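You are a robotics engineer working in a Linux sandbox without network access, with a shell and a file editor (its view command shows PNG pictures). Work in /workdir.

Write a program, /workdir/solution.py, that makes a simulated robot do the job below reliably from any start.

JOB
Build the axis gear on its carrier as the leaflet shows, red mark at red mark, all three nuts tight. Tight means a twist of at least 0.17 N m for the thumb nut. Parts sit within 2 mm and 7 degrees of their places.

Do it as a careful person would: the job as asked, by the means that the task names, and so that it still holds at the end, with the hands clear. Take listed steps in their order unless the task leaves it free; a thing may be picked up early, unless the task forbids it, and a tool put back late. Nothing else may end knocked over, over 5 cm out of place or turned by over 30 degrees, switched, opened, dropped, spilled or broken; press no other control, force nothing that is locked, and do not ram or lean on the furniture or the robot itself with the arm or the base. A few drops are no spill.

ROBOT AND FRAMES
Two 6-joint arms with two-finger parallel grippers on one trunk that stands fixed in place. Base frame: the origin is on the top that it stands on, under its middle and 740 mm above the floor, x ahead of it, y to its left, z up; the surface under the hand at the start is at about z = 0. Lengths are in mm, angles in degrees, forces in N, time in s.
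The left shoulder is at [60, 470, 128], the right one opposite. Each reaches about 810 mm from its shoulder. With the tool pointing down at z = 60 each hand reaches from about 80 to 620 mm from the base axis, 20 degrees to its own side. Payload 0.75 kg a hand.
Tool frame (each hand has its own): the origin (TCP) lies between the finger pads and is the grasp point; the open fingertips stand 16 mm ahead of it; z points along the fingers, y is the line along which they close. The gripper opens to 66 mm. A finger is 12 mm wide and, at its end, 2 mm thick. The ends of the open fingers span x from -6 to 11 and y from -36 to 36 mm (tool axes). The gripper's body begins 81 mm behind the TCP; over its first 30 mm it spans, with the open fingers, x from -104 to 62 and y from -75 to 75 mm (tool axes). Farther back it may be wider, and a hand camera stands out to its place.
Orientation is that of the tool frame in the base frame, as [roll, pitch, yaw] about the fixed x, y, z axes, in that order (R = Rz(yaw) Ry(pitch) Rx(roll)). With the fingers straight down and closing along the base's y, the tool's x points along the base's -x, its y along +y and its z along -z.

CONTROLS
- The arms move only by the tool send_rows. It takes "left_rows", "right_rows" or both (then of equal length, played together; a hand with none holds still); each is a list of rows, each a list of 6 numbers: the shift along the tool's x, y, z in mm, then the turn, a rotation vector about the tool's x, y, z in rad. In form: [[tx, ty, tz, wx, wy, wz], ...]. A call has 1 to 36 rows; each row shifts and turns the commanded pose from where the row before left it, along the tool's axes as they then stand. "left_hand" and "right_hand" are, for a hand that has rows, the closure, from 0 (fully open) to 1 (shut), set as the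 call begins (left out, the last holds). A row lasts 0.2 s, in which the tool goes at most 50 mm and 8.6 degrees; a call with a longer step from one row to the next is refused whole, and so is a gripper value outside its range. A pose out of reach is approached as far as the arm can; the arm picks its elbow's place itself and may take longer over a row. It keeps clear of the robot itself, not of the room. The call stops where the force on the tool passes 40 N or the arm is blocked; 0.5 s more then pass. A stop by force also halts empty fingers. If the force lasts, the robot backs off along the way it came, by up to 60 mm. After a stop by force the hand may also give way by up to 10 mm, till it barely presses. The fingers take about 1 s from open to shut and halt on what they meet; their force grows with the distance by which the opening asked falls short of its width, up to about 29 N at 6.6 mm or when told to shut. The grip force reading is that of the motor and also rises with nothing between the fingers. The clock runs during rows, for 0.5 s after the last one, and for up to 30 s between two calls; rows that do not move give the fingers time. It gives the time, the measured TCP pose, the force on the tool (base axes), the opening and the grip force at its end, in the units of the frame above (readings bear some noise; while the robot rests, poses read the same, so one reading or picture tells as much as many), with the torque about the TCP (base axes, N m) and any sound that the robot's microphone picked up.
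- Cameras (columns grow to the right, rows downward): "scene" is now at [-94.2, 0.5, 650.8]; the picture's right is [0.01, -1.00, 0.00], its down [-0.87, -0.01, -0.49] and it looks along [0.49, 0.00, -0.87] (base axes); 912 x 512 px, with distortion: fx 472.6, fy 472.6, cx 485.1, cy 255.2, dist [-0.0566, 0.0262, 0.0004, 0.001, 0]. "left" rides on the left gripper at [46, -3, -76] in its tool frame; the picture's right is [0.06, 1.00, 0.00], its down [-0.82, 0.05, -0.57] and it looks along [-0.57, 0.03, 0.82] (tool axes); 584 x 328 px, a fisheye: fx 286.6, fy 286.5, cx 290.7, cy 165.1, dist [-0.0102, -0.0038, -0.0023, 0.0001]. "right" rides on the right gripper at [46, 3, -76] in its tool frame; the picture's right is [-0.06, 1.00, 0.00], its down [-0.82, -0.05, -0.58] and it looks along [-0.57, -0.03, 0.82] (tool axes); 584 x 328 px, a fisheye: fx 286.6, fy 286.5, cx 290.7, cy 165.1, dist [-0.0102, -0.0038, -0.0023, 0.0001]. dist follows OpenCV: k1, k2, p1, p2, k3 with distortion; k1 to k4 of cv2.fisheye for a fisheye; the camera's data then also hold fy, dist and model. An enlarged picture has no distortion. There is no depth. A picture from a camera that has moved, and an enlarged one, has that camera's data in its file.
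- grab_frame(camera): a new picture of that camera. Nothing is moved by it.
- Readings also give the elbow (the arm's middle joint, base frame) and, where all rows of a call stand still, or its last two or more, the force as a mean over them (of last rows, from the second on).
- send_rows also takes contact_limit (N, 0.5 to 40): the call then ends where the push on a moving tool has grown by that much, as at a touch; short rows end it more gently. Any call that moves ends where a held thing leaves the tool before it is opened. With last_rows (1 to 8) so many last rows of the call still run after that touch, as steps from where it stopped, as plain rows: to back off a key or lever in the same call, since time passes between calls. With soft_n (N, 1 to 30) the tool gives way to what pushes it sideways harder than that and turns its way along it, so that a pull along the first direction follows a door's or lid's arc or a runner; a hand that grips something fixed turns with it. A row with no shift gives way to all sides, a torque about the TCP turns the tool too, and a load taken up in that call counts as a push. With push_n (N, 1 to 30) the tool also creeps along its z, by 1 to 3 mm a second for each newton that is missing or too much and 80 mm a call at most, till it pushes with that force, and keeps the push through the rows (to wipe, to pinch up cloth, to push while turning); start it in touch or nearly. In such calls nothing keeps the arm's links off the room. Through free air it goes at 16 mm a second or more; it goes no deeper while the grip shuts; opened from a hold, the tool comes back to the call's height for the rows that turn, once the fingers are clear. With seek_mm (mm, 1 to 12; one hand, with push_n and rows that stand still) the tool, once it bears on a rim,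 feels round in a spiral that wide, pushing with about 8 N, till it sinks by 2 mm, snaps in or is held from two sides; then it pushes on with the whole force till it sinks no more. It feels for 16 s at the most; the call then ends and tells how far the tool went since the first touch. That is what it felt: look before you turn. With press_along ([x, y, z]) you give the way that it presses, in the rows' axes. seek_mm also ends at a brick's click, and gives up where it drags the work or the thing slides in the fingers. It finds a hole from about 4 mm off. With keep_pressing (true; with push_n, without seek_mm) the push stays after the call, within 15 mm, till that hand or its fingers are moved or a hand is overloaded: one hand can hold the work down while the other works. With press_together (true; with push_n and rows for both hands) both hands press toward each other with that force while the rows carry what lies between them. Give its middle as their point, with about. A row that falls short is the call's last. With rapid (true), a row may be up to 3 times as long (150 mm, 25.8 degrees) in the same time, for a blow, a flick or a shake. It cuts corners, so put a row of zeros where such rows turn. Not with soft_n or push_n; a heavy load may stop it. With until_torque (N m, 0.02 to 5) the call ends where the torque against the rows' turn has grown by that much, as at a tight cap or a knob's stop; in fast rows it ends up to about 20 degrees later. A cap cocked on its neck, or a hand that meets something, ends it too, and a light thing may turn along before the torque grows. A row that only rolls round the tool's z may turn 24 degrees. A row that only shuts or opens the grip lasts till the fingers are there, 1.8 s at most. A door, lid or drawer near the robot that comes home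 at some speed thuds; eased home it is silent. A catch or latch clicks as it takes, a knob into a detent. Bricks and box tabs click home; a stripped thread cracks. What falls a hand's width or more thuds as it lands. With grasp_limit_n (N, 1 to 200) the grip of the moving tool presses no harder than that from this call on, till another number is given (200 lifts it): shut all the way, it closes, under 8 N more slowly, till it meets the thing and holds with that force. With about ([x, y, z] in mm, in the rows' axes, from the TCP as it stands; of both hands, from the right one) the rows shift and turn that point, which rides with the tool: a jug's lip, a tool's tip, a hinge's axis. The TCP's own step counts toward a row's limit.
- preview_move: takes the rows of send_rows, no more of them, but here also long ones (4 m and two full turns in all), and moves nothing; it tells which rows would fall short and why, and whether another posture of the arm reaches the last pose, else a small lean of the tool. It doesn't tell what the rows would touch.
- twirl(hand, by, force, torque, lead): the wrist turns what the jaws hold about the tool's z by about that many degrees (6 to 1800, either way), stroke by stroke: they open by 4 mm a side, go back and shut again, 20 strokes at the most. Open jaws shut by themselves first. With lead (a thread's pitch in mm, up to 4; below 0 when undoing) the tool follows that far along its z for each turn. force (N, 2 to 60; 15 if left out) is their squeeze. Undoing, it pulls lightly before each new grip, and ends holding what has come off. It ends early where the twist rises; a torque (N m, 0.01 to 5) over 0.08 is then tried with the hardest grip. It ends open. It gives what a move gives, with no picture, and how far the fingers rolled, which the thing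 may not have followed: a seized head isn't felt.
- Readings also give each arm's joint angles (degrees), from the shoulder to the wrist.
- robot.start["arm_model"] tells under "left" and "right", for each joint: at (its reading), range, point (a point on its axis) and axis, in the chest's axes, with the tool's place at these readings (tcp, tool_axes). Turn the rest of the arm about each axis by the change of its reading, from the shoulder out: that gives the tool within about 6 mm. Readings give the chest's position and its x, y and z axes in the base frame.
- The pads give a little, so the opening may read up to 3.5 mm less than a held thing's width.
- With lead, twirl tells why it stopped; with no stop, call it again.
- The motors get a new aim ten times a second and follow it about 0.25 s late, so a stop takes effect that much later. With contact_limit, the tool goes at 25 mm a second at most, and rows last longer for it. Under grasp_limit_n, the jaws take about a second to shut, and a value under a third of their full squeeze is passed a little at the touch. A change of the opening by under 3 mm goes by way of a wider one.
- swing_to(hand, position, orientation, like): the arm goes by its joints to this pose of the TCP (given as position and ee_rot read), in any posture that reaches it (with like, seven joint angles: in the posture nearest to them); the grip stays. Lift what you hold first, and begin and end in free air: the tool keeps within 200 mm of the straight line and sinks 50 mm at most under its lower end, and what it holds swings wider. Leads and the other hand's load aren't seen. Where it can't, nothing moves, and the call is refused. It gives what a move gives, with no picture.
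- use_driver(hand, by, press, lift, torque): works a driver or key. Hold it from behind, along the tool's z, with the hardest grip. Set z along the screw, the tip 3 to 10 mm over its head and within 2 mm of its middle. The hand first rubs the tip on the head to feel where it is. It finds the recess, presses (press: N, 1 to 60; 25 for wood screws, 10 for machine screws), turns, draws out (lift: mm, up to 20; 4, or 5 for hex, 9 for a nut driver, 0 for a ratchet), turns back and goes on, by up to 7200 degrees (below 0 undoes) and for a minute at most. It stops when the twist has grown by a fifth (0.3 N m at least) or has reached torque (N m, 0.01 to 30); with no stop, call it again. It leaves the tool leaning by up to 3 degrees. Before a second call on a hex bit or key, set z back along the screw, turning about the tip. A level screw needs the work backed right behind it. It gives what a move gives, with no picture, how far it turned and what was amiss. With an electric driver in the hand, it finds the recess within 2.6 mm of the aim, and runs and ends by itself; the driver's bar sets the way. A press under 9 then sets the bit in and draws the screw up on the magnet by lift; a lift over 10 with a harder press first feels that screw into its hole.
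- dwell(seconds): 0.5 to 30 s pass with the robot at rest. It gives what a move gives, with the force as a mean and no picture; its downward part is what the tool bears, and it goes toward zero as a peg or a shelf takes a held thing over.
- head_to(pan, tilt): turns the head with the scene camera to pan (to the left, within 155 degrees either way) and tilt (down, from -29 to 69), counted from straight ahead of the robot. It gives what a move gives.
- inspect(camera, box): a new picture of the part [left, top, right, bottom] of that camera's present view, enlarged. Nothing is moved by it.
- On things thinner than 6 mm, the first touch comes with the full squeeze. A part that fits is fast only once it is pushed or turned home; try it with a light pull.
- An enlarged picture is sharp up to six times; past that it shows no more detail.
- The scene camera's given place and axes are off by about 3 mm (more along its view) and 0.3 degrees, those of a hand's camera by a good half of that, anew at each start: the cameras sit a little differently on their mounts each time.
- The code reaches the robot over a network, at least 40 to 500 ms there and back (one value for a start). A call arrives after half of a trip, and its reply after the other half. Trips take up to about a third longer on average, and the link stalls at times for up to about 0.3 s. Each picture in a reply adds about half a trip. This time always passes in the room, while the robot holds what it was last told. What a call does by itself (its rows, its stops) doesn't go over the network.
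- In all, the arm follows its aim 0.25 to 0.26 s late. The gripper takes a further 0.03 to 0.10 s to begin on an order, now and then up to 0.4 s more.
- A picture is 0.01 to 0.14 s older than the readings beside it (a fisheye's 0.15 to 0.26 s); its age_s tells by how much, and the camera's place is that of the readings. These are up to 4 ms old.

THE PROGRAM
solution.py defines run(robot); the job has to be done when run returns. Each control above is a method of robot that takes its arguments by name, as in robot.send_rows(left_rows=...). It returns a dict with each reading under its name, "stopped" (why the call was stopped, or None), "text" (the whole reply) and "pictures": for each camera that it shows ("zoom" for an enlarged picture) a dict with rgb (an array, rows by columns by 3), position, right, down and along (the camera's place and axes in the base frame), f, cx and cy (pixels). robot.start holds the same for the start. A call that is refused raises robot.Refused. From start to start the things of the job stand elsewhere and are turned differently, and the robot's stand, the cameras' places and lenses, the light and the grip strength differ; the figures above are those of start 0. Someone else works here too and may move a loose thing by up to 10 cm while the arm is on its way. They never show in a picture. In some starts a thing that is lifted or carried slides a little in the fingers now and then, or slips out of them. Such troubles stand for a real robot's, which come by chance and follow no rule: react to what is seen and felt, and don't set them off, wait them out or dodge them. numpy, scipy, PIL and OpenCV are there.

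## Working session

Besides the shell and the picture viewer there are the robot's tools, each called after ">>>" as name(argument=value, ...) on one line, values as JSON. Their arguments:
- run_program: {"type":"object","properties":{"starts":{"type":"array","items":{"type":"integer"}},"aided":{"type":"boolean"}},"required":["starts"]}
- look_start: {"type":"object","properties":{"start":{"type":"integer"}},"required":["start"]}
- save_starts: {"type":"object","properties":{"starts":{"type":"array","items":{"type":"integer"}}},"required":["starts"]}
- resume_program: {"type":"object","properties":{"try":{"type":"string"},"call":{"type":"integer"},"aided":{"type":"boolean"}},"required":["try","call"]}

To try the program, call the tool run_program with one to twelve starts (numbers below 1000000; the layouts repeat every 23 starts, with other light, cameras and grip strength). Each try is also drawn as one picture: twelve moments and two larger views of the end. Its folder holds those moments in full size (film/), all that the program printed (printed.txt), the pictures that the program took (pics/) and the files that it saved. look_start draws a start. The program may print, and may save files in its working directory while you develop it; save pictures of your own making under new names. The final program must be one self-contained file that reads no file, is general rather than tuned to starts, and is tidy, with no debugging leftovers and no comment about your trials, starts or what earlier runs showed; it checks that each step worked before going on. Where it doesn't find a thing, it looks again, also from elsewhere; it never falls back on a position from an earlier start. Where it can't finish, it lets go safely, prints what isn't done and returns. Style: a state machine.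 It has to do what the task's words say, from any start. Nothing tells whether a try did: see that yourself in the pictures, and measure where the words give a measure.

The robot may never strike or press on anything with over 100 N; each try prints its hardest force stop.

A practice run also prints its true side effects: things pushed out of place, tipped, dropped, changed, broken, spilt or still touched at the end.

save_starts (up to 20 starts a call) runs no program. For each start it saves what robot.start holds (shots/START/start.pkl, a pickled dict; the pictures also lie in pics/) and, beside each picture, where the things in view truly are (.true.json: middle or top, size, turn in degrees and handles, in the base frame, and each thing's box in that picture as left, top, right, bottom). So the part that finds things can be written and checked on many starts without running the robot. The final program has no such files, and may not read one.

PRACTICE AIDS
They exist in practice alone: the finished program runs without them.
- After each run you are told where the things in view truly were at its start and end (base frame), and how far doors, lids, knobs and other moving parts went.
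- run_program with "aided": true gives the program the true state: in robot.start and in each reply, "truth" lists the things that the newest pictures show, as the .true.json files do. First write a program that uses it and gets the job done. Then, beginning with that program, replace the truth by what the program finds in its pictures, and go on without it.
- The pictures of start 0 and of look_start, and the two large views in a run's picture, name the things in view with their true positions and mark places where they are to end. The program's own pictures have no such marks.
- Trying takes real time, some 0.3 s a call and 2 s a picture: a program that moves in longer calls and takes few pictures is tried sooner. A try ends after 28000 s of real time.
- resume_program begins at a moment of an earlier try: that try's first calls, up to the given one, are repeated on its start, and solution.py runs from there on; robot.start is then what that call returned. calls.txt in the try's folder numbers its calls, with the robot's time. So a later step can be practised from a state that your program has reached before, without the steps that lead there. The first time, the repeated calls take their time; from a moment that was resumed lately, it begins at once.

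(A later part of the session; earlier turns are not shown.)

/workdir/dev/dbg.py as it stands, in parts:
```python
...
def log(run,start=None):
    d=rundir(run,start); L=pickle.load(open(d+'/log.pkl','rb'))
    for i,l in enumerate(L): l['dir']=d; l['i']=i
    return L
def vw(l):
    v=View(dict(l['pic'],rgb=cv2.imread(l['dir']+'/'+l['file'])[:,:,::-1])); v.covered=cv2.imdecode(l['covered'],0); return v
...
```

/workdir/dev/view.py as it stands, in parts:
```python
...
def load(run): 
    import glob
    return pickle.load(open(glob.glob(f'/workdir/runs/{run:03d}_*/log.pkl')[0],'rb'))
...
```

```bash
cd /workdir; cat src/a_geometry.py src/b_shapes.py src/c_parts.py
```

```text
import numpy as np
import cv2
from scipy.optimize import least_squares
from scipy.spatial.transform import Rotation

UP = np.array([0.0, 0.0, 1.0])


# ---------------------------------------------------------------- geometry

def turn(vector):
    """Rotation matrix of a rotation vector given in degrees."""
    return cv2.Rodrigues(np.radians(np.asarray(vector, float)))[0]


def turn_of(matrix):
    """Rotation vector, in degrees, of a rotation matrix."""
    return np.degrees(Rotation.from_matrix(matrix[:3, :3]).as_rotvec())


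def frame(place=(0, 0, 0), axes=None, yaw=0.0):
    T = np.eye(4)
    T[:3, :3] = turn([0, 0, yaw]) if axes is None else axes
    T[:3, 3] = place
    return T


def inv(T):
    return frame(-T[:3, :3].T @ T[:3, 3], T[:3, :3].T)


def carry(T, points):
    return np.asarray(points, float) @ T[:3, :3].T + T[:3, 3]


def nudge(T, step):
    """T shifted (mm) and turned (degrees) in its own axes."""
    return T @ frame(step[:3], turn(step[3:]))


def step_between(A, B):
    D = inv(A) @ B
    return np.r_[D[:3, 3], turn_of(D)]


def norm(v):
    return np.linalg.norm(v, axis=-1)


def unit(v):
    v = np.asarray(v, float)
    return v / np.maximum(norm(v), 1e-12)[..., None]


def wrap(angle, period=360.0):
    return (angle + period / 2) % period - period / 2


def heading(angle):
    return np.array([np.cos(np.radians(angle)), np.sin(np.radians(angle)), 0.0])


def bearing(v):
    return float(np.degrees(np.arctan2(v[1], v[0])))


def yaw_of(T):
    return bearing([T[0, 0] + T[1, 1], T[1, 0] - T[0, 1]])


def lean_of(T):
    return float(np.degrees(np.arccos(np.clip(T[2, 2], -1, 1))))


class Trouble(Exception):
    """A step did not go as planned."""
# ---------------------------------------------------------------- shapes

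def circle(radius, centre=(0, 0), count=96):
    a = (np.arange(count) + 0.5) * 2 * np.pi / count
    return np.c_[np.cos(a), np.sin(a)] * radius + np.asarray(centre)[:2]


def rectangle(half_x, half_y):
    return np.array([[-1, -1], [1, -1], [1, 1], [-1, 1]], float) * [half_x, half_y]


def dee(radius, flat, centre=(0, 0)):
    outline = circle(radius)
    outline[:, 1] = np.maximum(outline[:, 1], -flat)
    return outline + centre


def resample(outline, spacing, least=16):
    """Evenly spaced points of a closed outline, with their tangents."""
    closed = np.vstack([outline, outline[:1]])
    s = np.r_[0, np.cumsum(norm(np.diff(closed, axis=0)))]
    count = max(least, int(s[-1] / spacing))
    at = (np.arange(count) + 0.5) * s[-1] / count

    def point(t):
        return np.c_[np.interp(t % s[-1], s, closed[:, 0]), np.interp(t % s[-1], s, closed[:, 1])]
    return point(at), unit(point(at + 0.4) - point(at - 0.4))


class Shape:
    """A body made of upright slabs, with the edges that a camera can see on it.

    Its posts (x, y, radius, top) are a coarse stand-in that the hand keeps clear of.
    """
    CELL = 0.25

    def __init__(self, spacing):
        self.spacing = spacing
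        self.points, self.tangents, self.posts = np.zeros((0, 3)), np.zeros((0, 3)), np.zeros((0, 4))
        self.walls, self.slabs = [], []

    def edge(self, outline, z):
        p, t = resample(outline, self.spacing)
        self.points = np.vstack([self.points, np.c_[p, np.full(len(p), z)]])
        self.tangents = np.vstack([self.tangents, np.c_[t, np.zeros(len(p))]])

    def slab(self, outline, z0, z1, holes=()):
        low, high = outline.min(0) - 1, outline.max(0) + 1
        mask = np.zeros(np.ceil((high - low) / self.CELL).astype(int)[::-1] + 1, np.uint8)
        for loop, value in [(outline, 1)] + [(hole, 0) for hole in holes]:
            cv2.fillPoly(mask, [np.round((loop - low) / self.CELL * 16).astype(np.int32)], value, shift=4)
        mask = cv2.erode(mask, cv2.getStructuringElement(cv2.MORPH_ELLIPSE, (5, 5)))
        self.slabs.append((np.r_[low, z0 + 0.3], np.r_[high, z1 - 0.3], mask.astype(bool)))

    def column(self, outline, z0, z1, holes=()):
        """A slab whose outline is seen against what lies behind it."""
        count = max(2, int((z1 - z0) / self.spacing))
        p, t = resample(outline, 0.5, 64)
        self.walls.append((p, np.c_[t[:, 1], -t[:, 0]], z0 + (np.arange(count) + 0.5) * (z1 - z0) / count))
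        self.slab(outline, z0, z1, holes)

    def block(self, outline, z0, z1, holes=()):
        """A column with sharp edges."""
        self.column(outline, z0, z1, holes)
        self.edge(outline, z0)
        for loop in [outline, *holes]:
            self.edge(loop, z1)

    def post(self, places, radius, top):
        for place in np.atleast_2d(places):
            self.posts = np.vstack([self.posts, [place[0], place[1], radius, top]])

    def edges(self, eye):
        """Points and directions of the edges and of the outline as seen from eye."""
        points, tangents = [self.points], [self.tangents]
        for p, n, heights in self.walls:
            facing = ((eye[:2] - p) * n).sum(1) > 0
            for i in np.flatnonzero(facing != np.roll(facing, 1)):
                points.append(np.c_[np.tile((p[i] + p[i - 1]) / 2, (len(heights), 1)), heights])
                tangents.append(np.tile(UP, (len(heights), 1)))
        return np.vstack(points), np.vstack(tangents)

    def hides(self, points, eye):
        """Which of the points lie behind this body."""
        hidden = np.zeros(len(points), bool)
        ray = eye - points
        ray[np.abs(ray) < 1e-9] = 1e-9
        for low, high, mask in self.slabs:
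            a, b = (low - points) / ray, (high - points) / ray
            enter = np.maximum(np.minimum(a, b).max(1), 0)
            leave = np.minimum(np.maximum(a, b).min(1), 1)
            k = np.flatnonzero((enter < leave) & ~hidden)
            if len(k):
                t = enter[k, None] + (leave - enter)[k, None] * np.linspace(0, 1, 16)
                cell = np.round((points[k, None, :2] + t[..., None] * ray[k, None, :2] - low[:2]) / self.CELL).astype(int)
                hidden[k] = mask[cell[..., 1], cell[..., 0]].any(1)
        return hidden
# ---------------------------------------------------------------- parts
# Each part's frame lies under its middle and has the base's axes when it is in place; the red marks are at -x.

MIDDLE = np.zeros(3)
STUDS = [heading(a) * 28 for a in (0, 120, 240)]
DISC_HOLES = [heading(a) * 28 for a in range(0, 360, 60)]
PIN_HOLES = [heading(k * 360 / 7 - 90) * 52 for k in range(7)]
THROW = 3.0
SEAT_Z, BOSS_Z, STUD_Z, SHAFT_Z = 17.0, 31.2, 81.0, 77.0


def grid(half_x, half_y, spacing):
    x, y = (np.linspace(-half, half, int(2 * half / spacing) + 2) for half in (half_x, half_y))
    return np.stack(np.meshgrid(x, y), -1).reshape(-1, 2)


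def base_shape():
    s = Shape(3.0)
    s.block(rectangle(80, 80), 0, 6)
    s.edge(circle(68), SEAT_Z)
    s.slab(circle(68), 6, SEAT_Z)
    s.edge(circle(41), BOSS_Z - 1.5)
    s.edge(circle(39.5), BOSS_Z)
    s.slab(circle(41), SEAT_Z, BOSS_Z - 1.2)
    for corner in rectangle(68, 68):
        s.edge(circle(4.15, corner), 9.5)
    s.spacing = 1.5
    for stud in STUDS:
        s.edge(circle(3, stud), STUD_Z)
        s.column(circle(4, stud), BOSS_Z, STUD_Z - 1)
    s.edge(dee(5.9, 4.0), SHAFT_Z)
    s.column(dee(6, 4.1), BOSS_Z, SHAFT_Z)
    s.post(grid(68, 68, 18), 14, 9.5)
    s.post(MIDDLE, 68, SEAT_Z)
    s.post(MIDDLE, 41, BOSS_Z)
    s.post(MIDDLE, 6, SHAFT_Z)
    s.post(STUDS, 4, STUD_Z)
    return s


def tray_shape():
    s = Shape(3.0)
    s.block(rectangle(65, 110), 0, 14.5)
    s.post(grid(54, 99, 16), 13, 14.5)
    return s


def ring_shape():
    s = Shape(2.5)
    holes = [circle(6.35, place) for place in PIN_HOLES]
    s.block(circle(67.45), 0, 25, [circle(62.5)])
    s.edge(circle(41.3), 14)
    s.edge(circle(41.3), 0)
    s.slab(circle(64), 0, 14, [circle(41.3)] + holes)
    s.spacing = 1.5
    for hole in holes:
        s.edge(hole, 14)
    s.post(MIDDLE, 67.5, 14)
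    s.post(circle(65, count=80), 2.8, 25)
    return s


def cam_shape(side):
    s = Shape(1.0)
    hole = dee(6.4, 4.35, (0, -side * THROW))
    s.block(circle(12.8), 0, 9.8, [hole])
    s.edge(hole, 0)
    s.post(MIDDLE, 12.8, 10)
    return s


def disc_shape(side):
    t = np.linspace(0, 2 * np.pi, 360, endpoint=False)
    track = 52.8 * np.exp(1j * t) - side * 2.9 * np.exp(7j * t)
    normal = 52.8 * np.exp(1j * t) - 7 * side * 2.9 * np.exp(7j * t)
    outline = track - 7.45 * normal / np.abs(normal)
    s = Shape(2.0)
    s.block(np.c_[outline.real, outline.imag], 0, 10, [circle(13.35)] + [circle(10.4, place) for place in DISC_HOLES])
    s.post(MIDDLE, 43, 10)
    s.post([heading(a + 15 + 15 * side) * 30 for a in range(0, 360, 60)], 18.5, 10)
    return s


def sleeve_shape():
    s = Shape(0.8)
    for radius, z in ((6, 34), (6.94, 33), (4.95, 34), (4.28, 33.3), (6.94, 1.1)):
        s.edge(circle(radius), z)
    s.column(circle(6.94), 1, 33)
    s.post(MIDDLE, 7, 34)
    return s


def pin_shape():
    s = Shape(0.8)
    for radius, z in ((4.45, 48), (5.94, 46.5), (5.94, 1.6)):
        s.edge(circle(radius), z)
    s.column(circle(5.94), 1.5, 46.5)
    s.post(MIDDLE, 6, 48)
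    return s


def cover_shape():
    s = Shape(1.5)
    outline = cv2.convexHull(np.vstack([circle(10.8, stud) for stud in STUDS]).astype(np.float32))[:, 0]
    s.block(outline.astype(float), 0.3, 5.4, [circle(5.0, stud) for stud in STUDS])
    s.edge(circle(10.4), 21)
    s.edge(circle(7.3), 21)
    s.column(circle(11), 6, 20.3)
    s.post(MIDDLE, 25, 6)
    s.post(STUDS + [0.6 * stud for stud in STUDS], 12, 6)
    s.post(MIDDLE, 11, 21)
    return s


def nut_shape():
    s = Shape(1.0)
    s.block(circle(10.9), 16.4, 27.5)
    s.edge(circle(5.1), 28)
    s.edge(circle(6.95), 0.3)
    s.column(circle(6.95), 0.3, 16.8)
    s.post(MIDDLE, 11, 28)
    return s


BASE, TRAY = base_shape(), tray_shape()
```

```bash
cd /workdir; cat src/d_pictures.py src/f_arm.py
```

```text
# ---------------------------------------------------------------- pictures

EDGE = 3.0


class View:
    """A picture with its lens and the pose (T) that its camera is taken to have."""

    def __init__(self, picture):
        self.rgb = np.ascontiguousarray(picture['rgb'])
        self.tone = np.sqrt(self.rgb.astype(np.float32) + 6) * 16
        self.size = np.array(self.rgb.shape[1::-1])
        self.focal = np.array([picture['f'], picture.get('fy', picture['f'])], float)
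        self.centre = np.array([picture['cx'], picture['cy']], float)
        self.model, self.dist = picture.get('model'), picture.get('dist')
        axes = np.array([picture['right'], picture['down'], picture['along']], float).T
        self.T = frame(picture['position'], Rotation.from_matrix(axes).as_matrix())
        self.covered = np.zeros(self.rgb.shape[:2], np.uint8)

    def project(self, points):
        p = carry(inv(self.T), points)
        if self.model == 'fisheye':
            r = np.maximum(norm(p[..., :2]), 1e-9)
            a = np.arctan2(r, p[..., 2])
            xy = p[..., :2] * (a * np.polyval(np.r_[self.dist[::-1], 1], a * a) / r)[..., None]
        else:
            xy = p[..., :2] / np.maximum(p[..., 2:], 1e-3)
            if self.model is not None:
                k1, k2, p1, p2, k3 = self.dist
                x, y = xy[..., 0], xy[..., 1]
                r = x * x + y * y
                xy = np.stack([x * k + 2 * p1 * x * y + p2 * (r + 2 * x * x),
                               y * k + p1 * (r + 2 * y * y) + 2 * p2 * x * y], -1)
        return xy * self.focal + self.centre

    def cover(self, points):
        """Blanks the hull of these points out of the picture."""
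        hull = cv2.convexHull(np.clip(self.project(points), -3000, 3000).astype(np.int32))
        cv2.fillConvexPoly(self.covered, hull, 255)

    def inside(self, pixels, margin=3):
        ok = ((pixels > margin) & (pixels < self.size - 1 - margin)).all(-1)
        ok &= self.sample(pixels, self.covered) == 0
        if self.model == 'fisheye':
            ok &= norm((pixels - self.centre) / self.focal) < 0.98
        return ok

    def box(self, place, radius, aspect=1.0):
        """The box to enlarge so as to see a ball of that radius."""
        half = np.clip(radius * self.focal[0] / norm(place - self.T[:3, 3]), 24, self.size[1] / 2) * np.array([aspect, 1])
        middle = np.clip(self.project(np.asarray(place, float)), half, self.size - half)
        return [float(v) for v in np.r_[middle - half, middle + half]]

    def sample(self, pixels, image=None):
        pixels = pixels.astype(np.float32)
        flat = pixels.reshape(len(pixels), -1, 2)
        image = self.tone if image is None else image
        out = cv2.remap(image, flat[..., 0], flat[..., 1], cv2.INTER_LINEAR, borderMode=cv2.BORDER_REPLICATE)
        return out.reshape(pixels.shape[:-1] + image.shape[2:])

    def visible_edges(self, bodies, T, others=(), anywhere=False):
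        """Edge points and directions, in the frame T, of bodies (shape, pose in T) that nothing hides."""
        placed = [(shape, T @ pose) for shape, pose in bodies]
        eye = self.T[:3, 3]
        points, tangents = [], []
        for shape, pose in placed:
            p, t = shape.edges(carry(inv(pose), eye))
            points.append(carry(pose, p))
            tangents.append(t @ pose[:3, :3].T)
        points, tangents = np.vstack(points), np.vstack(tangents)
        keep = np.flatnonzero(self.inside(self.project(points)) | anywhere)
        for shape, pose in placed + list(others):
            back = inv(pose)
            keep = keep[~shape.hides(carry(back, points[keep]), carry(back, eye))]
        return carry(inv(T), points[keep]), tangents[keep] @ T[:3, :3]

    def across(self, points, tangents):
        """Pixels of edge points and the picture's directions along and across them."""
        pixels = self.project(points)
        along = unit(self.project(points + 0.05 * tangents) - pixels)
        return pixels, along, along[..., ::-1] * [1, -1]

    def profiles(self, points, tangents, reach):
        """Edge strength on a line across each edge point, for whole pixels from -reach to reach."""
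        pixels, along, normal = self.across(points, tangents)
        s = np.arange(-reach - 2, reach + 3)
        grid = (pixels[:, None, None] + normal[:, None, None] * s[:, None, None]
                + along[:, None, None] * np.array([-2, -1, 0, 1, 2])[:, None])
        line = self.sample(grid).mean(2)
        slope = (2 * (line[:, 3:-1] - line[:, 1:-3]) + line[:, 4:] - line[:, :-4]) / 8
        return pixels, normal, norm(slope)


def grain(view, blur):
    """For each pixel, how clearly an edge runs by and which way (as the doubled angle of its normal)."""
    smooth = cv2.GaussianBlur(view.tone, (0, 0), max(0.7, 0.4 * blur))
    gx, gy = (cv2.Sobel(smooth, cv2.CV_32F, *order) * (max(1.0, 0.4 * blur) / 8) for order in ((1, 0), (0, 1)))
    xx, yy, xy = (gx * gx).sum(2), (gy * gy).sum(2), (gx * gy).sum(2)
    field = np.dstack([xx - yy, 2 * xy]) / (xx + yy + EDGE ** 2)[..., None]
    return cv2.GaussianBlur(field, (0, 0), max(0.5, 0.4 * blur))


def spots(reach, cell):
    """Level shifts on a grid within the reach."""
    line = np.arange(-(reach // cell), reach // cell + 1) * cell
    shifts = np.stack(np.meshgrid(line, line, [0.0]), -1).reshape(-1, 3)
    return shifts[norm(shifts) <= reach]


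def sweep(view, bodies, T, shifts, yaws, cell, others=(), count=1, apart=6.0):
    """The best poses, with their scores, among T shifted and turned about the upright."""
    field = grain(view, cell * view.focal[0] / norm(T[:3, 3] + shifts.mean(0) - view.T[:3, 3]))
    scores = np.zeros((len(yaws), len(shifts)))
    turned = [frame(T[:3, 3], turn(UP * yaw) @ T[:3, :3]) for yaw in yaws]
    for pose, score in zip(turned, scores):
        points, tangents = view.visible_edges(bodies, frame(shifts.mean(0)) @ pose, others, anywhere=True)
        stride = len(points) // 160 + 1
        points, tangents = carry(pose, points[::stride]), tangents[::stride] @ pose[:3, :3].T
        for first in range(0, len(shifts) * (len(points) > 0), 4000):
            pixels, _, normal = view.across(points + shifts[first:first + 4000, None], tangents)
            a, b = np.moveaxis(view.sample(pixels, field), -1, 0)
            x, y = np.moveaxis(normal, -1, 0)
            score[first:first + 4000] = ((a * (x * x - y * y) + b * 2 * x * y) * view.inside(pixels)).mean(1)
    best, found = scores.max(0), []
    while len(found) < count and best.max() > 0:
        k = best.argmax()
        found.append((best[k], frame(shifts[k]) @ turned[scores[:, k].argmax()]))
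        best[norm(shifts - shifts[k]) < apart] = 0
    return found


def nearest_edges(strength, width):
    """For each profile the offset and the clearness of its best peak near the middle."""
    reach = strength.shape[1] // 2
    a, b, c = strength[:, :-2], strength[:, 1:-1], strength[:, 2:]
    s = np.arange(1 - reach, reach)
    clear = b * b / (b * b + EDGE ** 2) * ((b >= a) & (b > c))
    best = (clear * b ** 0.3 * np.exp(-0.5 * (s / width[:, None]) ** 2)).argmax(1)
    k = np.arange(len(best))
    a, b, c = a[k, best], b[k, best], c[k, best]
    return s[best] + np.clip(0.5 * (a - c) / np.minimum(a - 2 * b + c, -1e-6), -0.5, 0.5), clear[k, best]


class Fit:
    """The pose T of some bodies that lays their edges on those of the views."""

    def __init__(self, views, bodies, start, spread, others=(), widths=(2.0, 1.0, 0.5, 0.25), prior=None):
        T, prior = start, start if prior is None else prior
        hold = np.diag(1 / np.maximum(np.asarray(spread, float), 1e-3) ** 2)
        self.T, self.share, self.count, self.info = T, 0.0, 0, hold
        for width in widths:
            seen = [(view, *view.visible_edges(bodies, T, others)) for view in views]
            seen = [item for item in seen if len(item[1]) > 3]
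            if not seen:
                return
            for _ in range(3):
                J, r, clear, tolerance = map(np.concatenate, zip(*(self.match(*item, T, width) for item in seen)))
                step, offset = np.zeros(6), step_between(prior, T)
                for _ in range(4):
                    agree = clear / (1 + ((r - J @ step) / tolerance) ** 2) ** 2
                    w = agree / (2 * tolerance) ** 2
                    self.info = J.T @ (J * w[:, None]) + hold
                    step = np.linalg.solve(self.info, J.T @ (w * r) - hold @ offset)
                T = nudge(T, step)
        self.T, self.share, self.count = T, float(agree.mean()), len(agree)

    @staticmethod
    def match(view, points, tangents, T, width):
        world = carry(T, points)
        scale = view.focal[0] / norm(world - view.T[:3, 3])
        width = np.maximum(width * scale, 1.0)
        pixels, normal, strength = view.profiles(world, tangents @ T[:3, :3].T, int(2 * width.max()) + 2)
        offset, clear = nearest_edges(strength, width)
        J = np.stack([((view.project(carry(nudge(T, d), points)) - pixels) * normal).sum(1) / 0.01
                      for d in np.eye(6) * 0.01], 1)
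        return J, offset, clear, width * 0.8
# ---------------------------------------------------------------- arms

UPPER_ARM, FOREARM, HAND_LENGTH = float(np.hypot(300, 60)), 300.0, 200.0
KINK = bearing([300, 60])
JOINT_RANGE = np.array([[-170, -98, 24, -60, 15, -166], [170, 66, 170, 60, 120, 166]], float)
JAW = 66.0
DOWNWARD = np.diag([-1.0, 1.0, -1.0])


# Cross-sections of a finger: z, x from and to, and y from and to (outward from its pad).
FINGER = np.array([[15.5, -0.5, 9.7, 0, 2], [0, -5.5, 12, 0, 8], [-20, -13, 17, 1.5, 17], [-43, -22, 23, 4, 24],
                   [-55, -26, 28, 6, 27], [-72, -26, 28, 6, 27]])


def finger_section(z, side, opening, margin=0.0):
    """Corners, in the tool frame, of a finger's cross-section."""
    x0, x1, y0, y1 = (np.interp(-z, -FINGER[:, 0], FINGER[:, k]) + margin * (-1) ** k for k in (1, 2, 3, 4))
    return np.array([[x, side * (opening / 2 + y), z] for x, y in ((x0, y0), (x1, y0), (x1, y1), (x0, y1))])


def tool_pose(place, yaw=0.0, lean=0.0):
    """Fingers down, the camera looking along yaw; lean swings the fingertips that way."""
    return frame(place, turn([0, 0, yaw]) @ turn([0, -lean, 0]) @ DOWNWARD)


def raised(T, height):
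    return frame(T[:3, 3] + UP * height, T[:3, :3])


class Friction:
    """Learns how far each joint comes to rest from its command, by posture and by way of arrival."""

    def __init__(self):
        band = np.array([0.3, 0.9, 0.75, 0.45, 0.5, 0.55])
        self.weights = np.c_[np.zeros(6), [0, -0.8, 0.35, 0, -0.3, 0], band]
        self.spread = np.tile(np.diag([0.3, 0.3, 0.2]) ** 2, (6, 1, 1))

    @staticmethod
    def terms(q, way):
        reach = UPPER_ARM * np.sin(np.radians(q[1] + KINK)) + FOREARM * np.sin(np.radians(q[1] + q[2]))
        return np.c_[np.ones(6), np.full(6, reach / 500), way]

    def lag(self, q, way):
        return (self.weights * self.terms(q, way)).sum(1)

    def learn(self, q, way, lag, joints):
        x, surprise = self.terms(q, way), lag - self.lag(q, way)
        for j in np.flatnonzero(joints & (np.abs(surprise) < 1.2)):
            gain = self.spread[j] @ x[j] / (x[j] @ self.spread[j] @ x[j] + 0.15 ** 2)
            self.weights[j] += gain * surprise[j]
            self.spread[j] -= np.outer(gain, x[j] @ self.spread[j])


class Arm:
    """One arm. Joint vectors are in the motors' readings; poses are true ones unless called read."""
    ERROR_SPREAD = np.array([0.7, 0.7, 0.7, 3, 3, 3, 6, 6, 4, 2, 2, 2, 0.25, 0.25, 0.25])

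    def __init__(self, robot, side):
        self.robot, self.side = robot, side
        self.sign = 1 if side == 'right' else -1
        self.shoulder = np.array([60.0, -470.0 * self.sign, 128.0])
        self.errors = np.zeros(15)
        self.sightings = []
        self.friction = Friction()
        self.take(robot.start)
        self.mount = inv(self.read) @ View(robot.start['pictures'][side]).T
        self.command, self.aim, self.way, self.trim = self.read, self.q, np.zeros(6), np.zeros(6)
        self.closure = 0.0

    # kinematics

    def forward(self, q):
        s = self.sign
        base = turn([0, 0, s * q[0]])
        fore = base @ turn([0, q[1] + q[2], 0])
        hand = fore @ turn([0, 0, s * q[3]]) @ turn([0, q[4], 0]) @ turn([0, 0, s * q[5]])
        elbow = self.shoulder + base @ turn([0, q[1] + KINK, 0])[:, 2] * UPPER_ARM
        return frame(elbow + fore[:, 2] * FOREARM + hand[:, 2] * HAND_LENGTH, hand)

    def backward(self, T):
        """Joints of the elbow-up posture at T, or None."""
        wrist = T[:3, 3] - HAND_LENGTH * T[:3, 2] - self.shoulder
        cosine = (wrist @ wrist - UPPER_ARM ** 2 - FOREARM ** 2) / (2 * UPPER_ARM * FOREARM)
        if cosine > 1:
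            return None
        bend = np.arccos(cosine)
        upper = bearing([wrist[2], norm(wrist[:2])]) - bearing([UPPER_ARM + FOREARM * cosine, FOREARM * np.sin(bend)])
        q = [bearing(wrist), upper - KINK, np.degrees(bend) + KINK]
        hand = (turn([0, 0, q[0]]) @ turn([0, q[1] + q[2], 0])).T @ T[:3, :3]
        q += [bearing(hand[:, 2]), np.degrees(np.arccos(hand[2, 2])), bearing([-hand[2, 0], hand[2, 1]])]
        return np.array(q) * [self.sign, 1, 1, self.sign, 1, self.sign]

    def pose_at(self, q, errors=None):
        errors = self.errors if errors is None else errors
        return frame(errors[6:9]) @ self.forward(q + errors[:6])

    def camera_at(self, q, errors=None):
        errors = self.errors if errors is None else errors
        return nudge(self.pose_at(q, errors) @ self.mount, errors[9:])

    def joints_for(self, T, roll=None):
        """Joints that bring the tool to T (or to its place and axis, with this roll); None if out of range."""
        q = self.backward(frame(-self.errors[6:9]) @ T)
        if q is None:
            return None
        q -= self.errors[:6]
        q[5] = wrap(q[5]) if roll is None else roll
        return q if ((q >= JOINT_RANGE[0]) & (q <= JOINT_RANGE[1])).all() else None

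    @property
    def pose(self):
        return self.pose_at(self.q)

    # readings

    def take(self, reply):
        side = self.side
        self.reply, self.width = reply, reply[side + '_grip_width']
        axes = Rotation.from_euler('xyz', reply[side + '_ee_rot'], degrees=True).as_matrix()
        self.read = frame(reply[side + '_position'], axes)
        q = np.delete(reply[side + '_joint angles'], 2)
        T = self.forward(q)
        J = np.stack([step_between(T, self.forward(q + d)) / 0.01 for d in np.eye(6) * 0.01], 1)
        self.q = q + np.linalg.solve(J.T @ J + np.eye(6), J.T @ step_between(T, self.read))

    def look(self, place=None, radius=None):
        """A picture of the hand camera, enlarged to a ball of that radius if a place is given."""
        if place is None:
            view = View(self.robot.grab_frame(camera=self.side)['pictures'][self.side])
        else:
            lens = View(self.robot.start['pictures'][self.side])
            lens.T = self.camera_at(self.q)
            view = View(self.robot.inspect(camera=self.side, box=lens.box(place, radius))['pictures']['zoom'])
        view.q, view.offset = self.q, inv(self.forward(self.q) @ self.mount) @ view.T
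        view.T = self.camera_at(view.q) @ view.offset
        for side in (-1, 1):
            for levels in ((16.5, 0), (0, -20), (-20, -43)):
                view.cover(carry(self.pose, np.vstack([finger_section(z, side, self.width, 0.8) for z in levels])))
        return view

    def calibrate(self, view, seen, base):
        """Improves the arm's errors by a view that shows the base, whose pose is known, at the pose seen."""
        self.sightings.append((view.q, view.offset @ inv(view.T) @ seen))

        def misfit(errors):
            steps = [step_between(base, self.camera_at(q, errors) @ T) for q, T in self.sightings[-24:]]
            return np.r_[np.ravel(steps / np.array([0.5, 0.5, 0.7, 0.2, 0.2, 0.2])), errors / self.ERROR_SPREAD]
        self.errors = least_squares(misfit, self.errors, loss='soft_l1', f_scale=2.0, max_nfev=12).x

    # moves

    def line(self, start, goal, stride):
        """Joint vectors along the straight line from one to another, rolling within the wrist's range."""
        A, B = self.pose_at(start), self.pose_at(goal)
        swing = max(norm(step_between(A, B)[3:]), np.abs(goal - start)[[0, 5]].max())
        count = int(max(norm(B[:3, 3] - A[:3, 3]) / stride, swing / min(7.0, stride / 4))) + 1
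        path = []
        for k in np.arange(1, count) / count:
            z = unit(A[:3, 2] * (1 - k) + B[:3, 2] * k)
            y = unit(np.cross(z, [1, 0, 0]))
            T = frame(A[:3, 3] * (1 - k) + B[:3, 3] * k, np.c_[np.cross(y, z), y, z])
            between = start * (1 - k) + goal * k
            q = self.joints_for(T, between[5])
            path.append(between if q is None else q)
        return path + [goal]

    def rows_for(self, path):
        """Rows that lead the joints along the path, each commanded ahead by its friction."""
        rows = []
        for q in path:
            self.way = np.where(np.abs(q - self.aim) > 0.04, np.sign(q - self.aim), self.way)
            self.aim = q
            goal = self.forward(q + self.friction.lag(q, self.way) + self.trim)
            step = step_between(self.command, goal)
            for left in range(int(max(norm(step[:3]) / 49, norm(step[3:]) / 8.4)) + 1, 0, -1):
                step = step_between(self.command, goal) / left
                rows.append([*map(float, step[:3]), *map(float, np.radians(step[3:]))])
                self.command = nudge(self.command, step)
        return rows

    def send(self, rows, opening=None, **options):
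        if opening is not None:
            self.closure = float(np.clip(1 - opening / JAW, 0, 1))
        for first in range(0, len(rows), 36):
            orders = {self.side + '_rows': rows[first:first + 36], self.side + '_hand': self.closure}
            self.take(self.robot.send_rows(**orders, **options))
            if self.reply['stopped'] or 'out of reach' in self.reply['text']:
                self.resume()
                return False
        return True

    def resume(self):
        """Takes up the command anew from where the arm stands, after a call that left it unknown."""
        self.command = self.read
        self.aim, self.way = self.q, np.zeros(6)

    def follow(self, path, opening=None, **options):
        return self.send(self.rows_for(path) + [[0.0] * 6], opening, **options)

    def move(self, poses, stride=40.0, opening=None, **options):
        """Goes through the poses in straight lines. Tells whether nothing stopped it."""
        path = [self.aim]
        for T in poses:
            q = self.joints_for(T)
            if q is None:
                raise Trouble('a pose is out of reach')
            path += self.line(path[-1], q, stride)
        return self.follow(path[1:], opening, **options)
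```

```bash
cd /workdir; cat dev/build.py dev/x_log.py dev/x_survey.py dev/x_parts.py dev/dbg.py dev/t10.py; ls runs/009_start0 runs/011_start0 | head -40; ls shots | head -30; ls start0 start0/pics
```

```text
import glob,sys
def source(): return '\n\n'.join(open(f).read() for f in sorted(glob.glob('/workdir/src/*.py')))
if __name__=='__main__':
    s=source(); open('/workdir/dev/lib.py','w').write(s)
    for f in sys.argv[1:]: s+='\n\n'+open('/workdir/dev/'+f).read()
    open('/workdir/solution.py','w').write(s); compile(s,'s','exec'); print(len(s.splitlines()),'lines')
import pickle,time,os
np.set_printoptions(suppress=True,linewidth=200,precision=2)
LOG=[]; FR=[]
_follow=Arm.follow
def follow(self,path,opening=None,**o):
    r=_follow(self,path,opening,**o)
    if r: FR.append(dict(side=self.side,q=self.q,aim=self.aim,way=self.way,cmd=self.backward(self.command),force=self.reply[self.side+'_contact_force']))
    return r
Arm.follow=follow
def keep(tag,view,**k):
    os.makedirs('v',exist_ok=True); name='v/%04d_%s.png'%(len(LOG),tag.replace(' ','_')); cv2.imwrite(name,view.rgb[:,:,::-1],[cv2.IMWRITE_PNG_COMPRESSION,1])
    LOG.append(dict(tag=tag,file=name,covered=cv2.imencode('.png',view.covered)[1],pic=dict(f=view.focal[0],fy=view.focal[1],cx=view.centre[0],cy=view.centre[1],model=view.model,dist=view.dist,position=view.T[:3,3],right=view.T[:3,0],down=view.T[:3,1],along=view.T[:3,2]),**k))
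def save(): pickle.dump(LOG,open('log.pkl','wb')); pickle.dump(FR,open('fr.pkl','wb'))
B=[(BASE,np.eye(4))]
def viewpoint(place,distance,yaw,lean=0):
    T=tool_pose(place,yaw,lean); return nudge(T,[.5*distance,0,-.866*distance,0,0,0])
def setup(robot,sides=('left','right')):
    arms={s:Arm(robot,s) for s in ('left','right')}
    for a in arms.values(): a.move([tool_pose([220,-470*a.sign,300])])
    v=View(robot.grab_frame(camera='scene')['pictures']['scene'])
    s,T=sweep(v,B,frame([290,-20,0]),spots(200,4),[-6,0,6],4)[0]
    z=View(robot.inspect(camera='scene',box=v.box(T[:3,3]+UP*30,110,1.78))['pictures']['zoom'])
    f=Fit([z],B,T,[5,5,4,.3,.3,5],widths=(4,2,1,.5)); base=frame(f.T[:3,3]*[1,1,0],yaw=yaw_of(f.T))
    for a in [arms[s] for s in sides]:
        out=bearing(base[:3,3]-a.shoulder)
        for dy,lean in ((0,0),(60,0),(60,20),(-70,0),(-70,15),(0,18),(25,-10)):
            T=viewpoint(base[:3,3]+UP*30,135,out+dy,lean)
            if a.joints_for(T) is None: print('skip',dy,lean); continue
            a.move([T]); v=a.look(base[:3,3]+UP*30,125)
            s,T=sweep(v,B,base,spots(36,2.5),[-6,-3,0,3,6],2.5)[0]
            f=Fit([v],B,T,[9,9,9,5,5,5],widths=(4,3,2,1,.5,.25))
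            print(a.side,round(s,2),round(f.share,2),step_between(base,f.T),'lag',a.q-a.aim); keep('base',v,T=f.T)
            if f.share>.4: a.calibrate(v,f.T,base)
        print(a.errors); a.move([tool_pose([220,-470*a.sign,300])])
    return arms,base
import pickle,time
def run(robot):
    t0=time.time()
    arms=[Arm(robot,s) for s in ('left','right')]
    for a in arms:
        a.move([tool_pose([220,-470*a.sign,300])])
    robot.head_to(pan=0,tilt=62)
    full=robot.grab_frame(camera='scene')['pictures']['scene']; v=View(full); pics=[full]
    for x in (120,300,510):
        for y in (-400,-135,135,400):
            X=np.array([x,y,15.])
            pics.append(robot.inspect(camera='scene',box=v.box(X,0.17*norm(X-v.T[:3,3]),1.78))['pictures']['zoom'])
    pickle.dump(pics,open('pics.pkl','wb'))
    print(t0%10000,time.time()%10000)
def run(robot):
    arms,base=setup(robot)
    def look(a,name,X,rad,dist,views):
        X=np.array(X,float); out=bearing(X-a.shoulder)
        for dy,lean in views:
            T=viewpoint(X,dist,out+dy,lean)
            if a.joints_for(T) is None: print('skip',name,dy,lean); continue
            P=a.pose_at(a.aim); up=lambda T:raised(T,max(0,120-T[2,3]))
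            try: a.move([up(P),up(T),T])
            except Trouble: print('skip',name,dy,lean); continue
            keep(name,a.look(X,rad),X=X,tool=a.pose)
    a=arms['left']; V=[(0,-15),(-100,10),(110,-20),(40,20)]
    look(a,'red',[452,343,5],58,70,V)
    look(a,'blue',[122,256,5],58,70,V)
    look(a,'ring',[350,157,15],80,110,V)
    look(a,'black',[471,213,5],22,45,V)
    look(a,'pin',[243,87,26],34,65,V)
    look(a,'gold',[409,-5,5],22,100,[(0,0),(0,15),(30,15)])
    look(a,'shaft',base[:3,3]+UP*60,48,75,[(0,0),(-60,10),(60,10),(0,25)])
    a.move([raised(a.pose,60),tool_pose([220,470,300])])
    a=arms['right']
    look(a,'shaft',base[:3,3]+UP*60,48,75,[(0,-15),(-80,0),(80,10),(130,-20),(0,25)])
    look(a,'cover',[451,-180,10],48,65,V)
    look(a,'sleeve',[378,-181,18],28,55,V)
    look(a,'nut',[305,-432,14],30,50,V+[(60,28)])
    look(a,'tray',[285,-250,14],130,170,V[:3])
    a.move([raised(a.pose,20),tool_pose([220,-470,300])])
    save()
import pickle,glob,json,numpy as np,cv2
from view import sheet,load
import lib; from lib import *
np.set_printoptions(suppress=True,linewidth=200,precision=2)
def draw(view, bodies, T, others=(), zoom=1, img=None, colour=(0, 255, 0),gamma=1):
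    if img is None:
        img = cv2.resize(view.rgb, None, fx=zoom, fy=zoom, interpolation=cv2.INTER_CUBIC)
        if gamma!=1: img=((img/255.)**gamma*255).astype(np.uint8)
    p, _ = view.visible_edges(bodies, T, others)
    for u in (view.project(carry(T, p)) + 0.5) * zoom - 0.5:
        cv2.circle(img, tuple(np.round(u * 16).astype(int)), 12, colour, -1, cv2.LINE_AA, 4)
    return img
def truth(k): return json.load(open(f'/workdir/shots/{k%23}/pics/000_scene.true.json'))['things']
def rundir(run,start=None): return sorted(glob.glob(f'/workdir/runs/{run:03d}_start{"*" if start is None else start}'))[0]
def log(run,start=None):
    d=rundir(run,start); L=pickle.load(open(d+'/log.pkl','rb'))
    for i,l in enumerate(L): l['dir']=d; l['i']=i
    return L
def vw(l):
    v=View(dict(l['pic'],rgb=cv2.imread(l['dir']+'/'+l['file'])[:,:,::-1])); v.covered=cv2.imdecode(l['covered'],0); return v
def shade(v,img=None):
    img=(v.rgb if img is None else img).copy(); m=cv2.resize(v.covered,img.shape[1::-1])
    cv2.drawContours(img,cv2.findContours(m,cv2.RETR_LIST,cv2.CHAIN_APPROX_SIMPLE)[0],-1,(255,0,255),1); return img
def scatter(x,y,c,title,yr=None,w=330,h=280):
    im=np.full((h,w,3),255,np.uint8); x=np.array(x,float); y=np.array(y,float); x0,x1=x.min(),x.max()+1e-9; y0,y1=yr or (y.min(),y.max())
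    P=lambda a,b:(int(35+(a-x0)/(x1-x0)*(w-45)),int(h-20-(b-y0)/(y1-y0)*(h-40)))
    for g in np.linspace(y0,y1,11): cv2.line(im,P(x0,g),P(x1,g),(215,)*3); cv2.putText(im,'%.1f'%g,(0,P(0,g)[1]+4),0,.38,(0,0,0))
    for a,b,k in zip(x,y,c): cv2.circle(im,P(a,b),2,k,-1)
    cv2.putText(im,'%s  x %.2f..%.2f'%(title,x0,x1),(35,12),0,.42,(0,0,0)); return im
from dbg import *
B=[(BASE,np.eye(4))]
SH={'pin ring':(ring_shape(),(45,14),90),'gold cam':(cam_shape(-1),(11.3,9.8),90),'black cam':(cam_shape(1),(11.3,9.8),90),'blue disc':(disc_shape(-1),(15.5,10),90),'red disc':(disc_shape(1),(15.5,10),90),'ring pin':(pin_shape(),(3,48),0),'roller sleeve':(sleeve_shape(),(5.8,34),0),'carrier cover':(cover_shape(),(15,5.5),90)}
st={}
for k in range(12):
    P=pickle.load(open(f'/workdir/runs/009_start{k}/pics.pkl','rb')); V=[View(p) for p in P]
    s,T=sweep(V[0],B,frame([290,-20,0]),spots(200,4),[0],4)[0]
    f=Fit(V[:1],B,T,[5,5,4,.3,.3,5],widths=(4,2,1)); f=Fit(V[1:],B,f.T,[5,5,4,.3,.3,5]); base=frame(f.T[:3,3]*[1,1,0],yaw=yaw_of(f.T))
    for v in V: v.T=base@inv(f.T)@v.T
    s,T=sweep(V[0],[(TRAY,np.eye(4))],frame([290,-250,0]),spots(200,4),[0],4)[0]; t=Fit(V[1:],[(TRAY,np.eye(4))],T,[5,5,.3,.1,.1,5])
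    g=np.c_[grid(200,400,15)+[300,0],np.zeros(len(grid(200,400,15)))]
    wood=np.median(V[0].sample(V[0].project(g),V[0].rgb),0); err=[]
    for th in truth(k):
        sh,(r,z),y0=SH[th['name']]; X=np.array(th['centre'])*[1,1,0]+UP*th['foot_top_z'][0]
        v=min(V[1:],key=lambda v:np.abs((v.project(X+UP*15)-v.size/2)/v.size).max())
        if th['name']=='carrier cover': X=X+heading(th['yaw']-90)*0
        R=sweep(v,[(sh,np.eye(4))],frame(X),spots(12,1),[0] if y0==0 else range(0,360,10),1)
        if not R or R[0][0]<.3: print(k,th["name"],X,v.project(X),R and R[0][0]); continue
        s,T=R[0]
        ff=Fit([v],[(sh,np.eye(4))],T,[3,3,1,.1,.1,5 if y0 else .01],widths=(1,.5))
        c=v.sample(v.project(carry(ff.T,np.c_[circle(r,count=16),np.full(16,z)])),v.rgb).astype(float)
        n=np.log((c+4)/(wood+4)); n=np.c_[n[:,0]-n[:,1],n[:,2]-n[:,1],n[:,1]]
        st.setdefault(th['name'],[]).append(np.r_[np.median(n,0),s,ff.share])
        if th['name']!='carrier cover': err.append(ff.T[:2,3]-X[:2])
    print(k,wood,'tray',(inv(base)@t.T)[:3,3],round(t.share,2),'err',np.mean(err,0),np.std(err,0))
for n,a in st.items(): print(n,np.min(a,0),np.median(a,0),np.max(a,0))
runs/009_start0:
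calls.txt
film.png
pics.pkl
printed.txt
solution.py

runs/011_start0:
calls.txt
film
film.png
fr.pkl
log.pkl
pics
printed.txt
solution.py
v
0
1
10
11
12
13
14
15
16
17
18
19
2
20
21
22
23
24
3
4
5
6
7
8
9
start0:
pics

start0/pics:
000_left.json
000_left.png
000_right.json
000_right.png
000_scene.json
000_scene.png
```

View /workdir/start0/pics/000_scene.png

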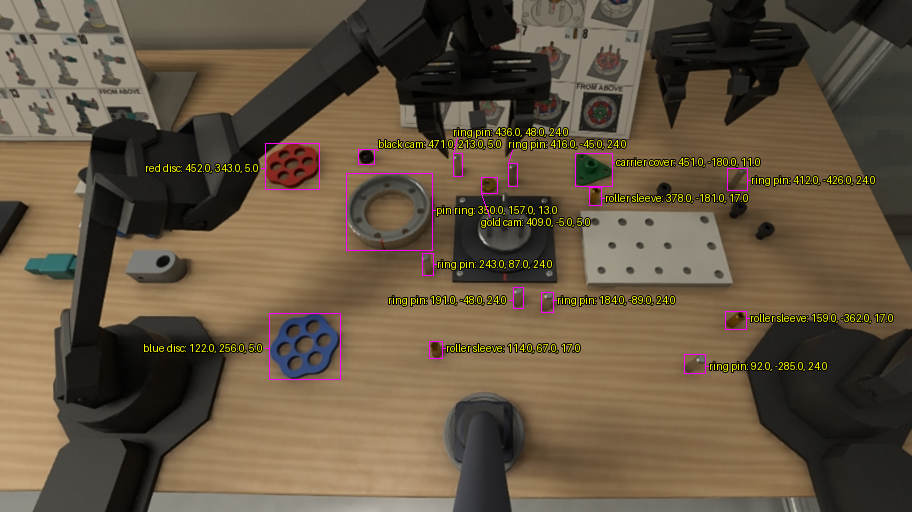

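```bash
cd /workdir/dev; python build.py; cat view.py | head -30; python - <<'E'
from dbg import *
L=log(11)
print([(l['i'],l['tag']) for l in L if l['tag']!='base'])
ims=[vw(l).rgb for l in L if l['tag']=='ring'][:3]
P=pickle.load(open('/workdir/runs/009_start3/pics.pkl','rb'))
cv2.imwrite('/tmp/a.png',np.vstack([np.hstack([cv2.resize(i,(400,400)) for i in ims]),cv2.resize(P[0]['rgb'],(1200,674))])[:,:,::-1])
E
```

```text
691 lines
import numpy as np, cv2, pickle
def load(run): 
    import glob
    return pickle.load(open(glob.glob(f'/workdir/runs/{run:03d}_*/log.pkl')[0],'rb'))
def sheet(ims,cols=2,w=None,out='/tmp/a.png',rgb=True):
    ims=[im[:,:,::-1] if rgb else im for im in ims]
    if w: ims=[cv2.resize(im,(w,int(im.shape[0]*w/im.shape[1])),interpolation=cv2.INTER_AREA if w<im.shape[1] else cv2.INTER_CUBIC) for im in ims]
    W=max(i.shape[1] for i in ims); R=[]
    for j in range(0,len(ims),cols):
        row=ims[j:j+cols]; H=max(i.shape[0] for i in row); o=np.zeros((H,W*cols,3),np.uint8)
        for k,i in enumerate(row): o[:i.shape[0],k*W:k*W+i.shape[1]]=i
        R.append(o)
    cv2.imwrite(out,np.vstack(R))
[(14, 'red'), (15, 'red'), (16, 'red'), (17, 'red'), (18, 'blue'), (19, 'blue'), (20, 'blue'), (21, 'blue'), (22, 'ring'), (23, 'ring'), (24, 'ring'), (25, 'ring'), (26, 'black'), (27, 'black'), (28, 'black'), (29, 'black'), (30, 'pin'), (31, 'pin'), (32, 'pin'), (33, 'pin'), (34, 'gold'), (35, 'gold'), (36, 'gold'), (37, 'shaft'), (38, 'shaft'), (39, 'shaft'), (40, 'shaft'), (41, 'shaft'), (42, 'shaft'), (43, 'shaft'), (44, 'shaft'), (45, 'shaft'), (46, 'cover'), (47, 'cover'), (48, 'cover'), (49, 'cover'), (50, 'sleeve'), (51, 'sleeve'), (52, 'sleeve'), (53, 'sleeve'), (54, 'nut'), (55, 'nut'), (56, 'nut'), (57, 'nut'), (58, 'nut'), (59, 'tray'), (60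, 'tray'), (61, 'tray')]
```

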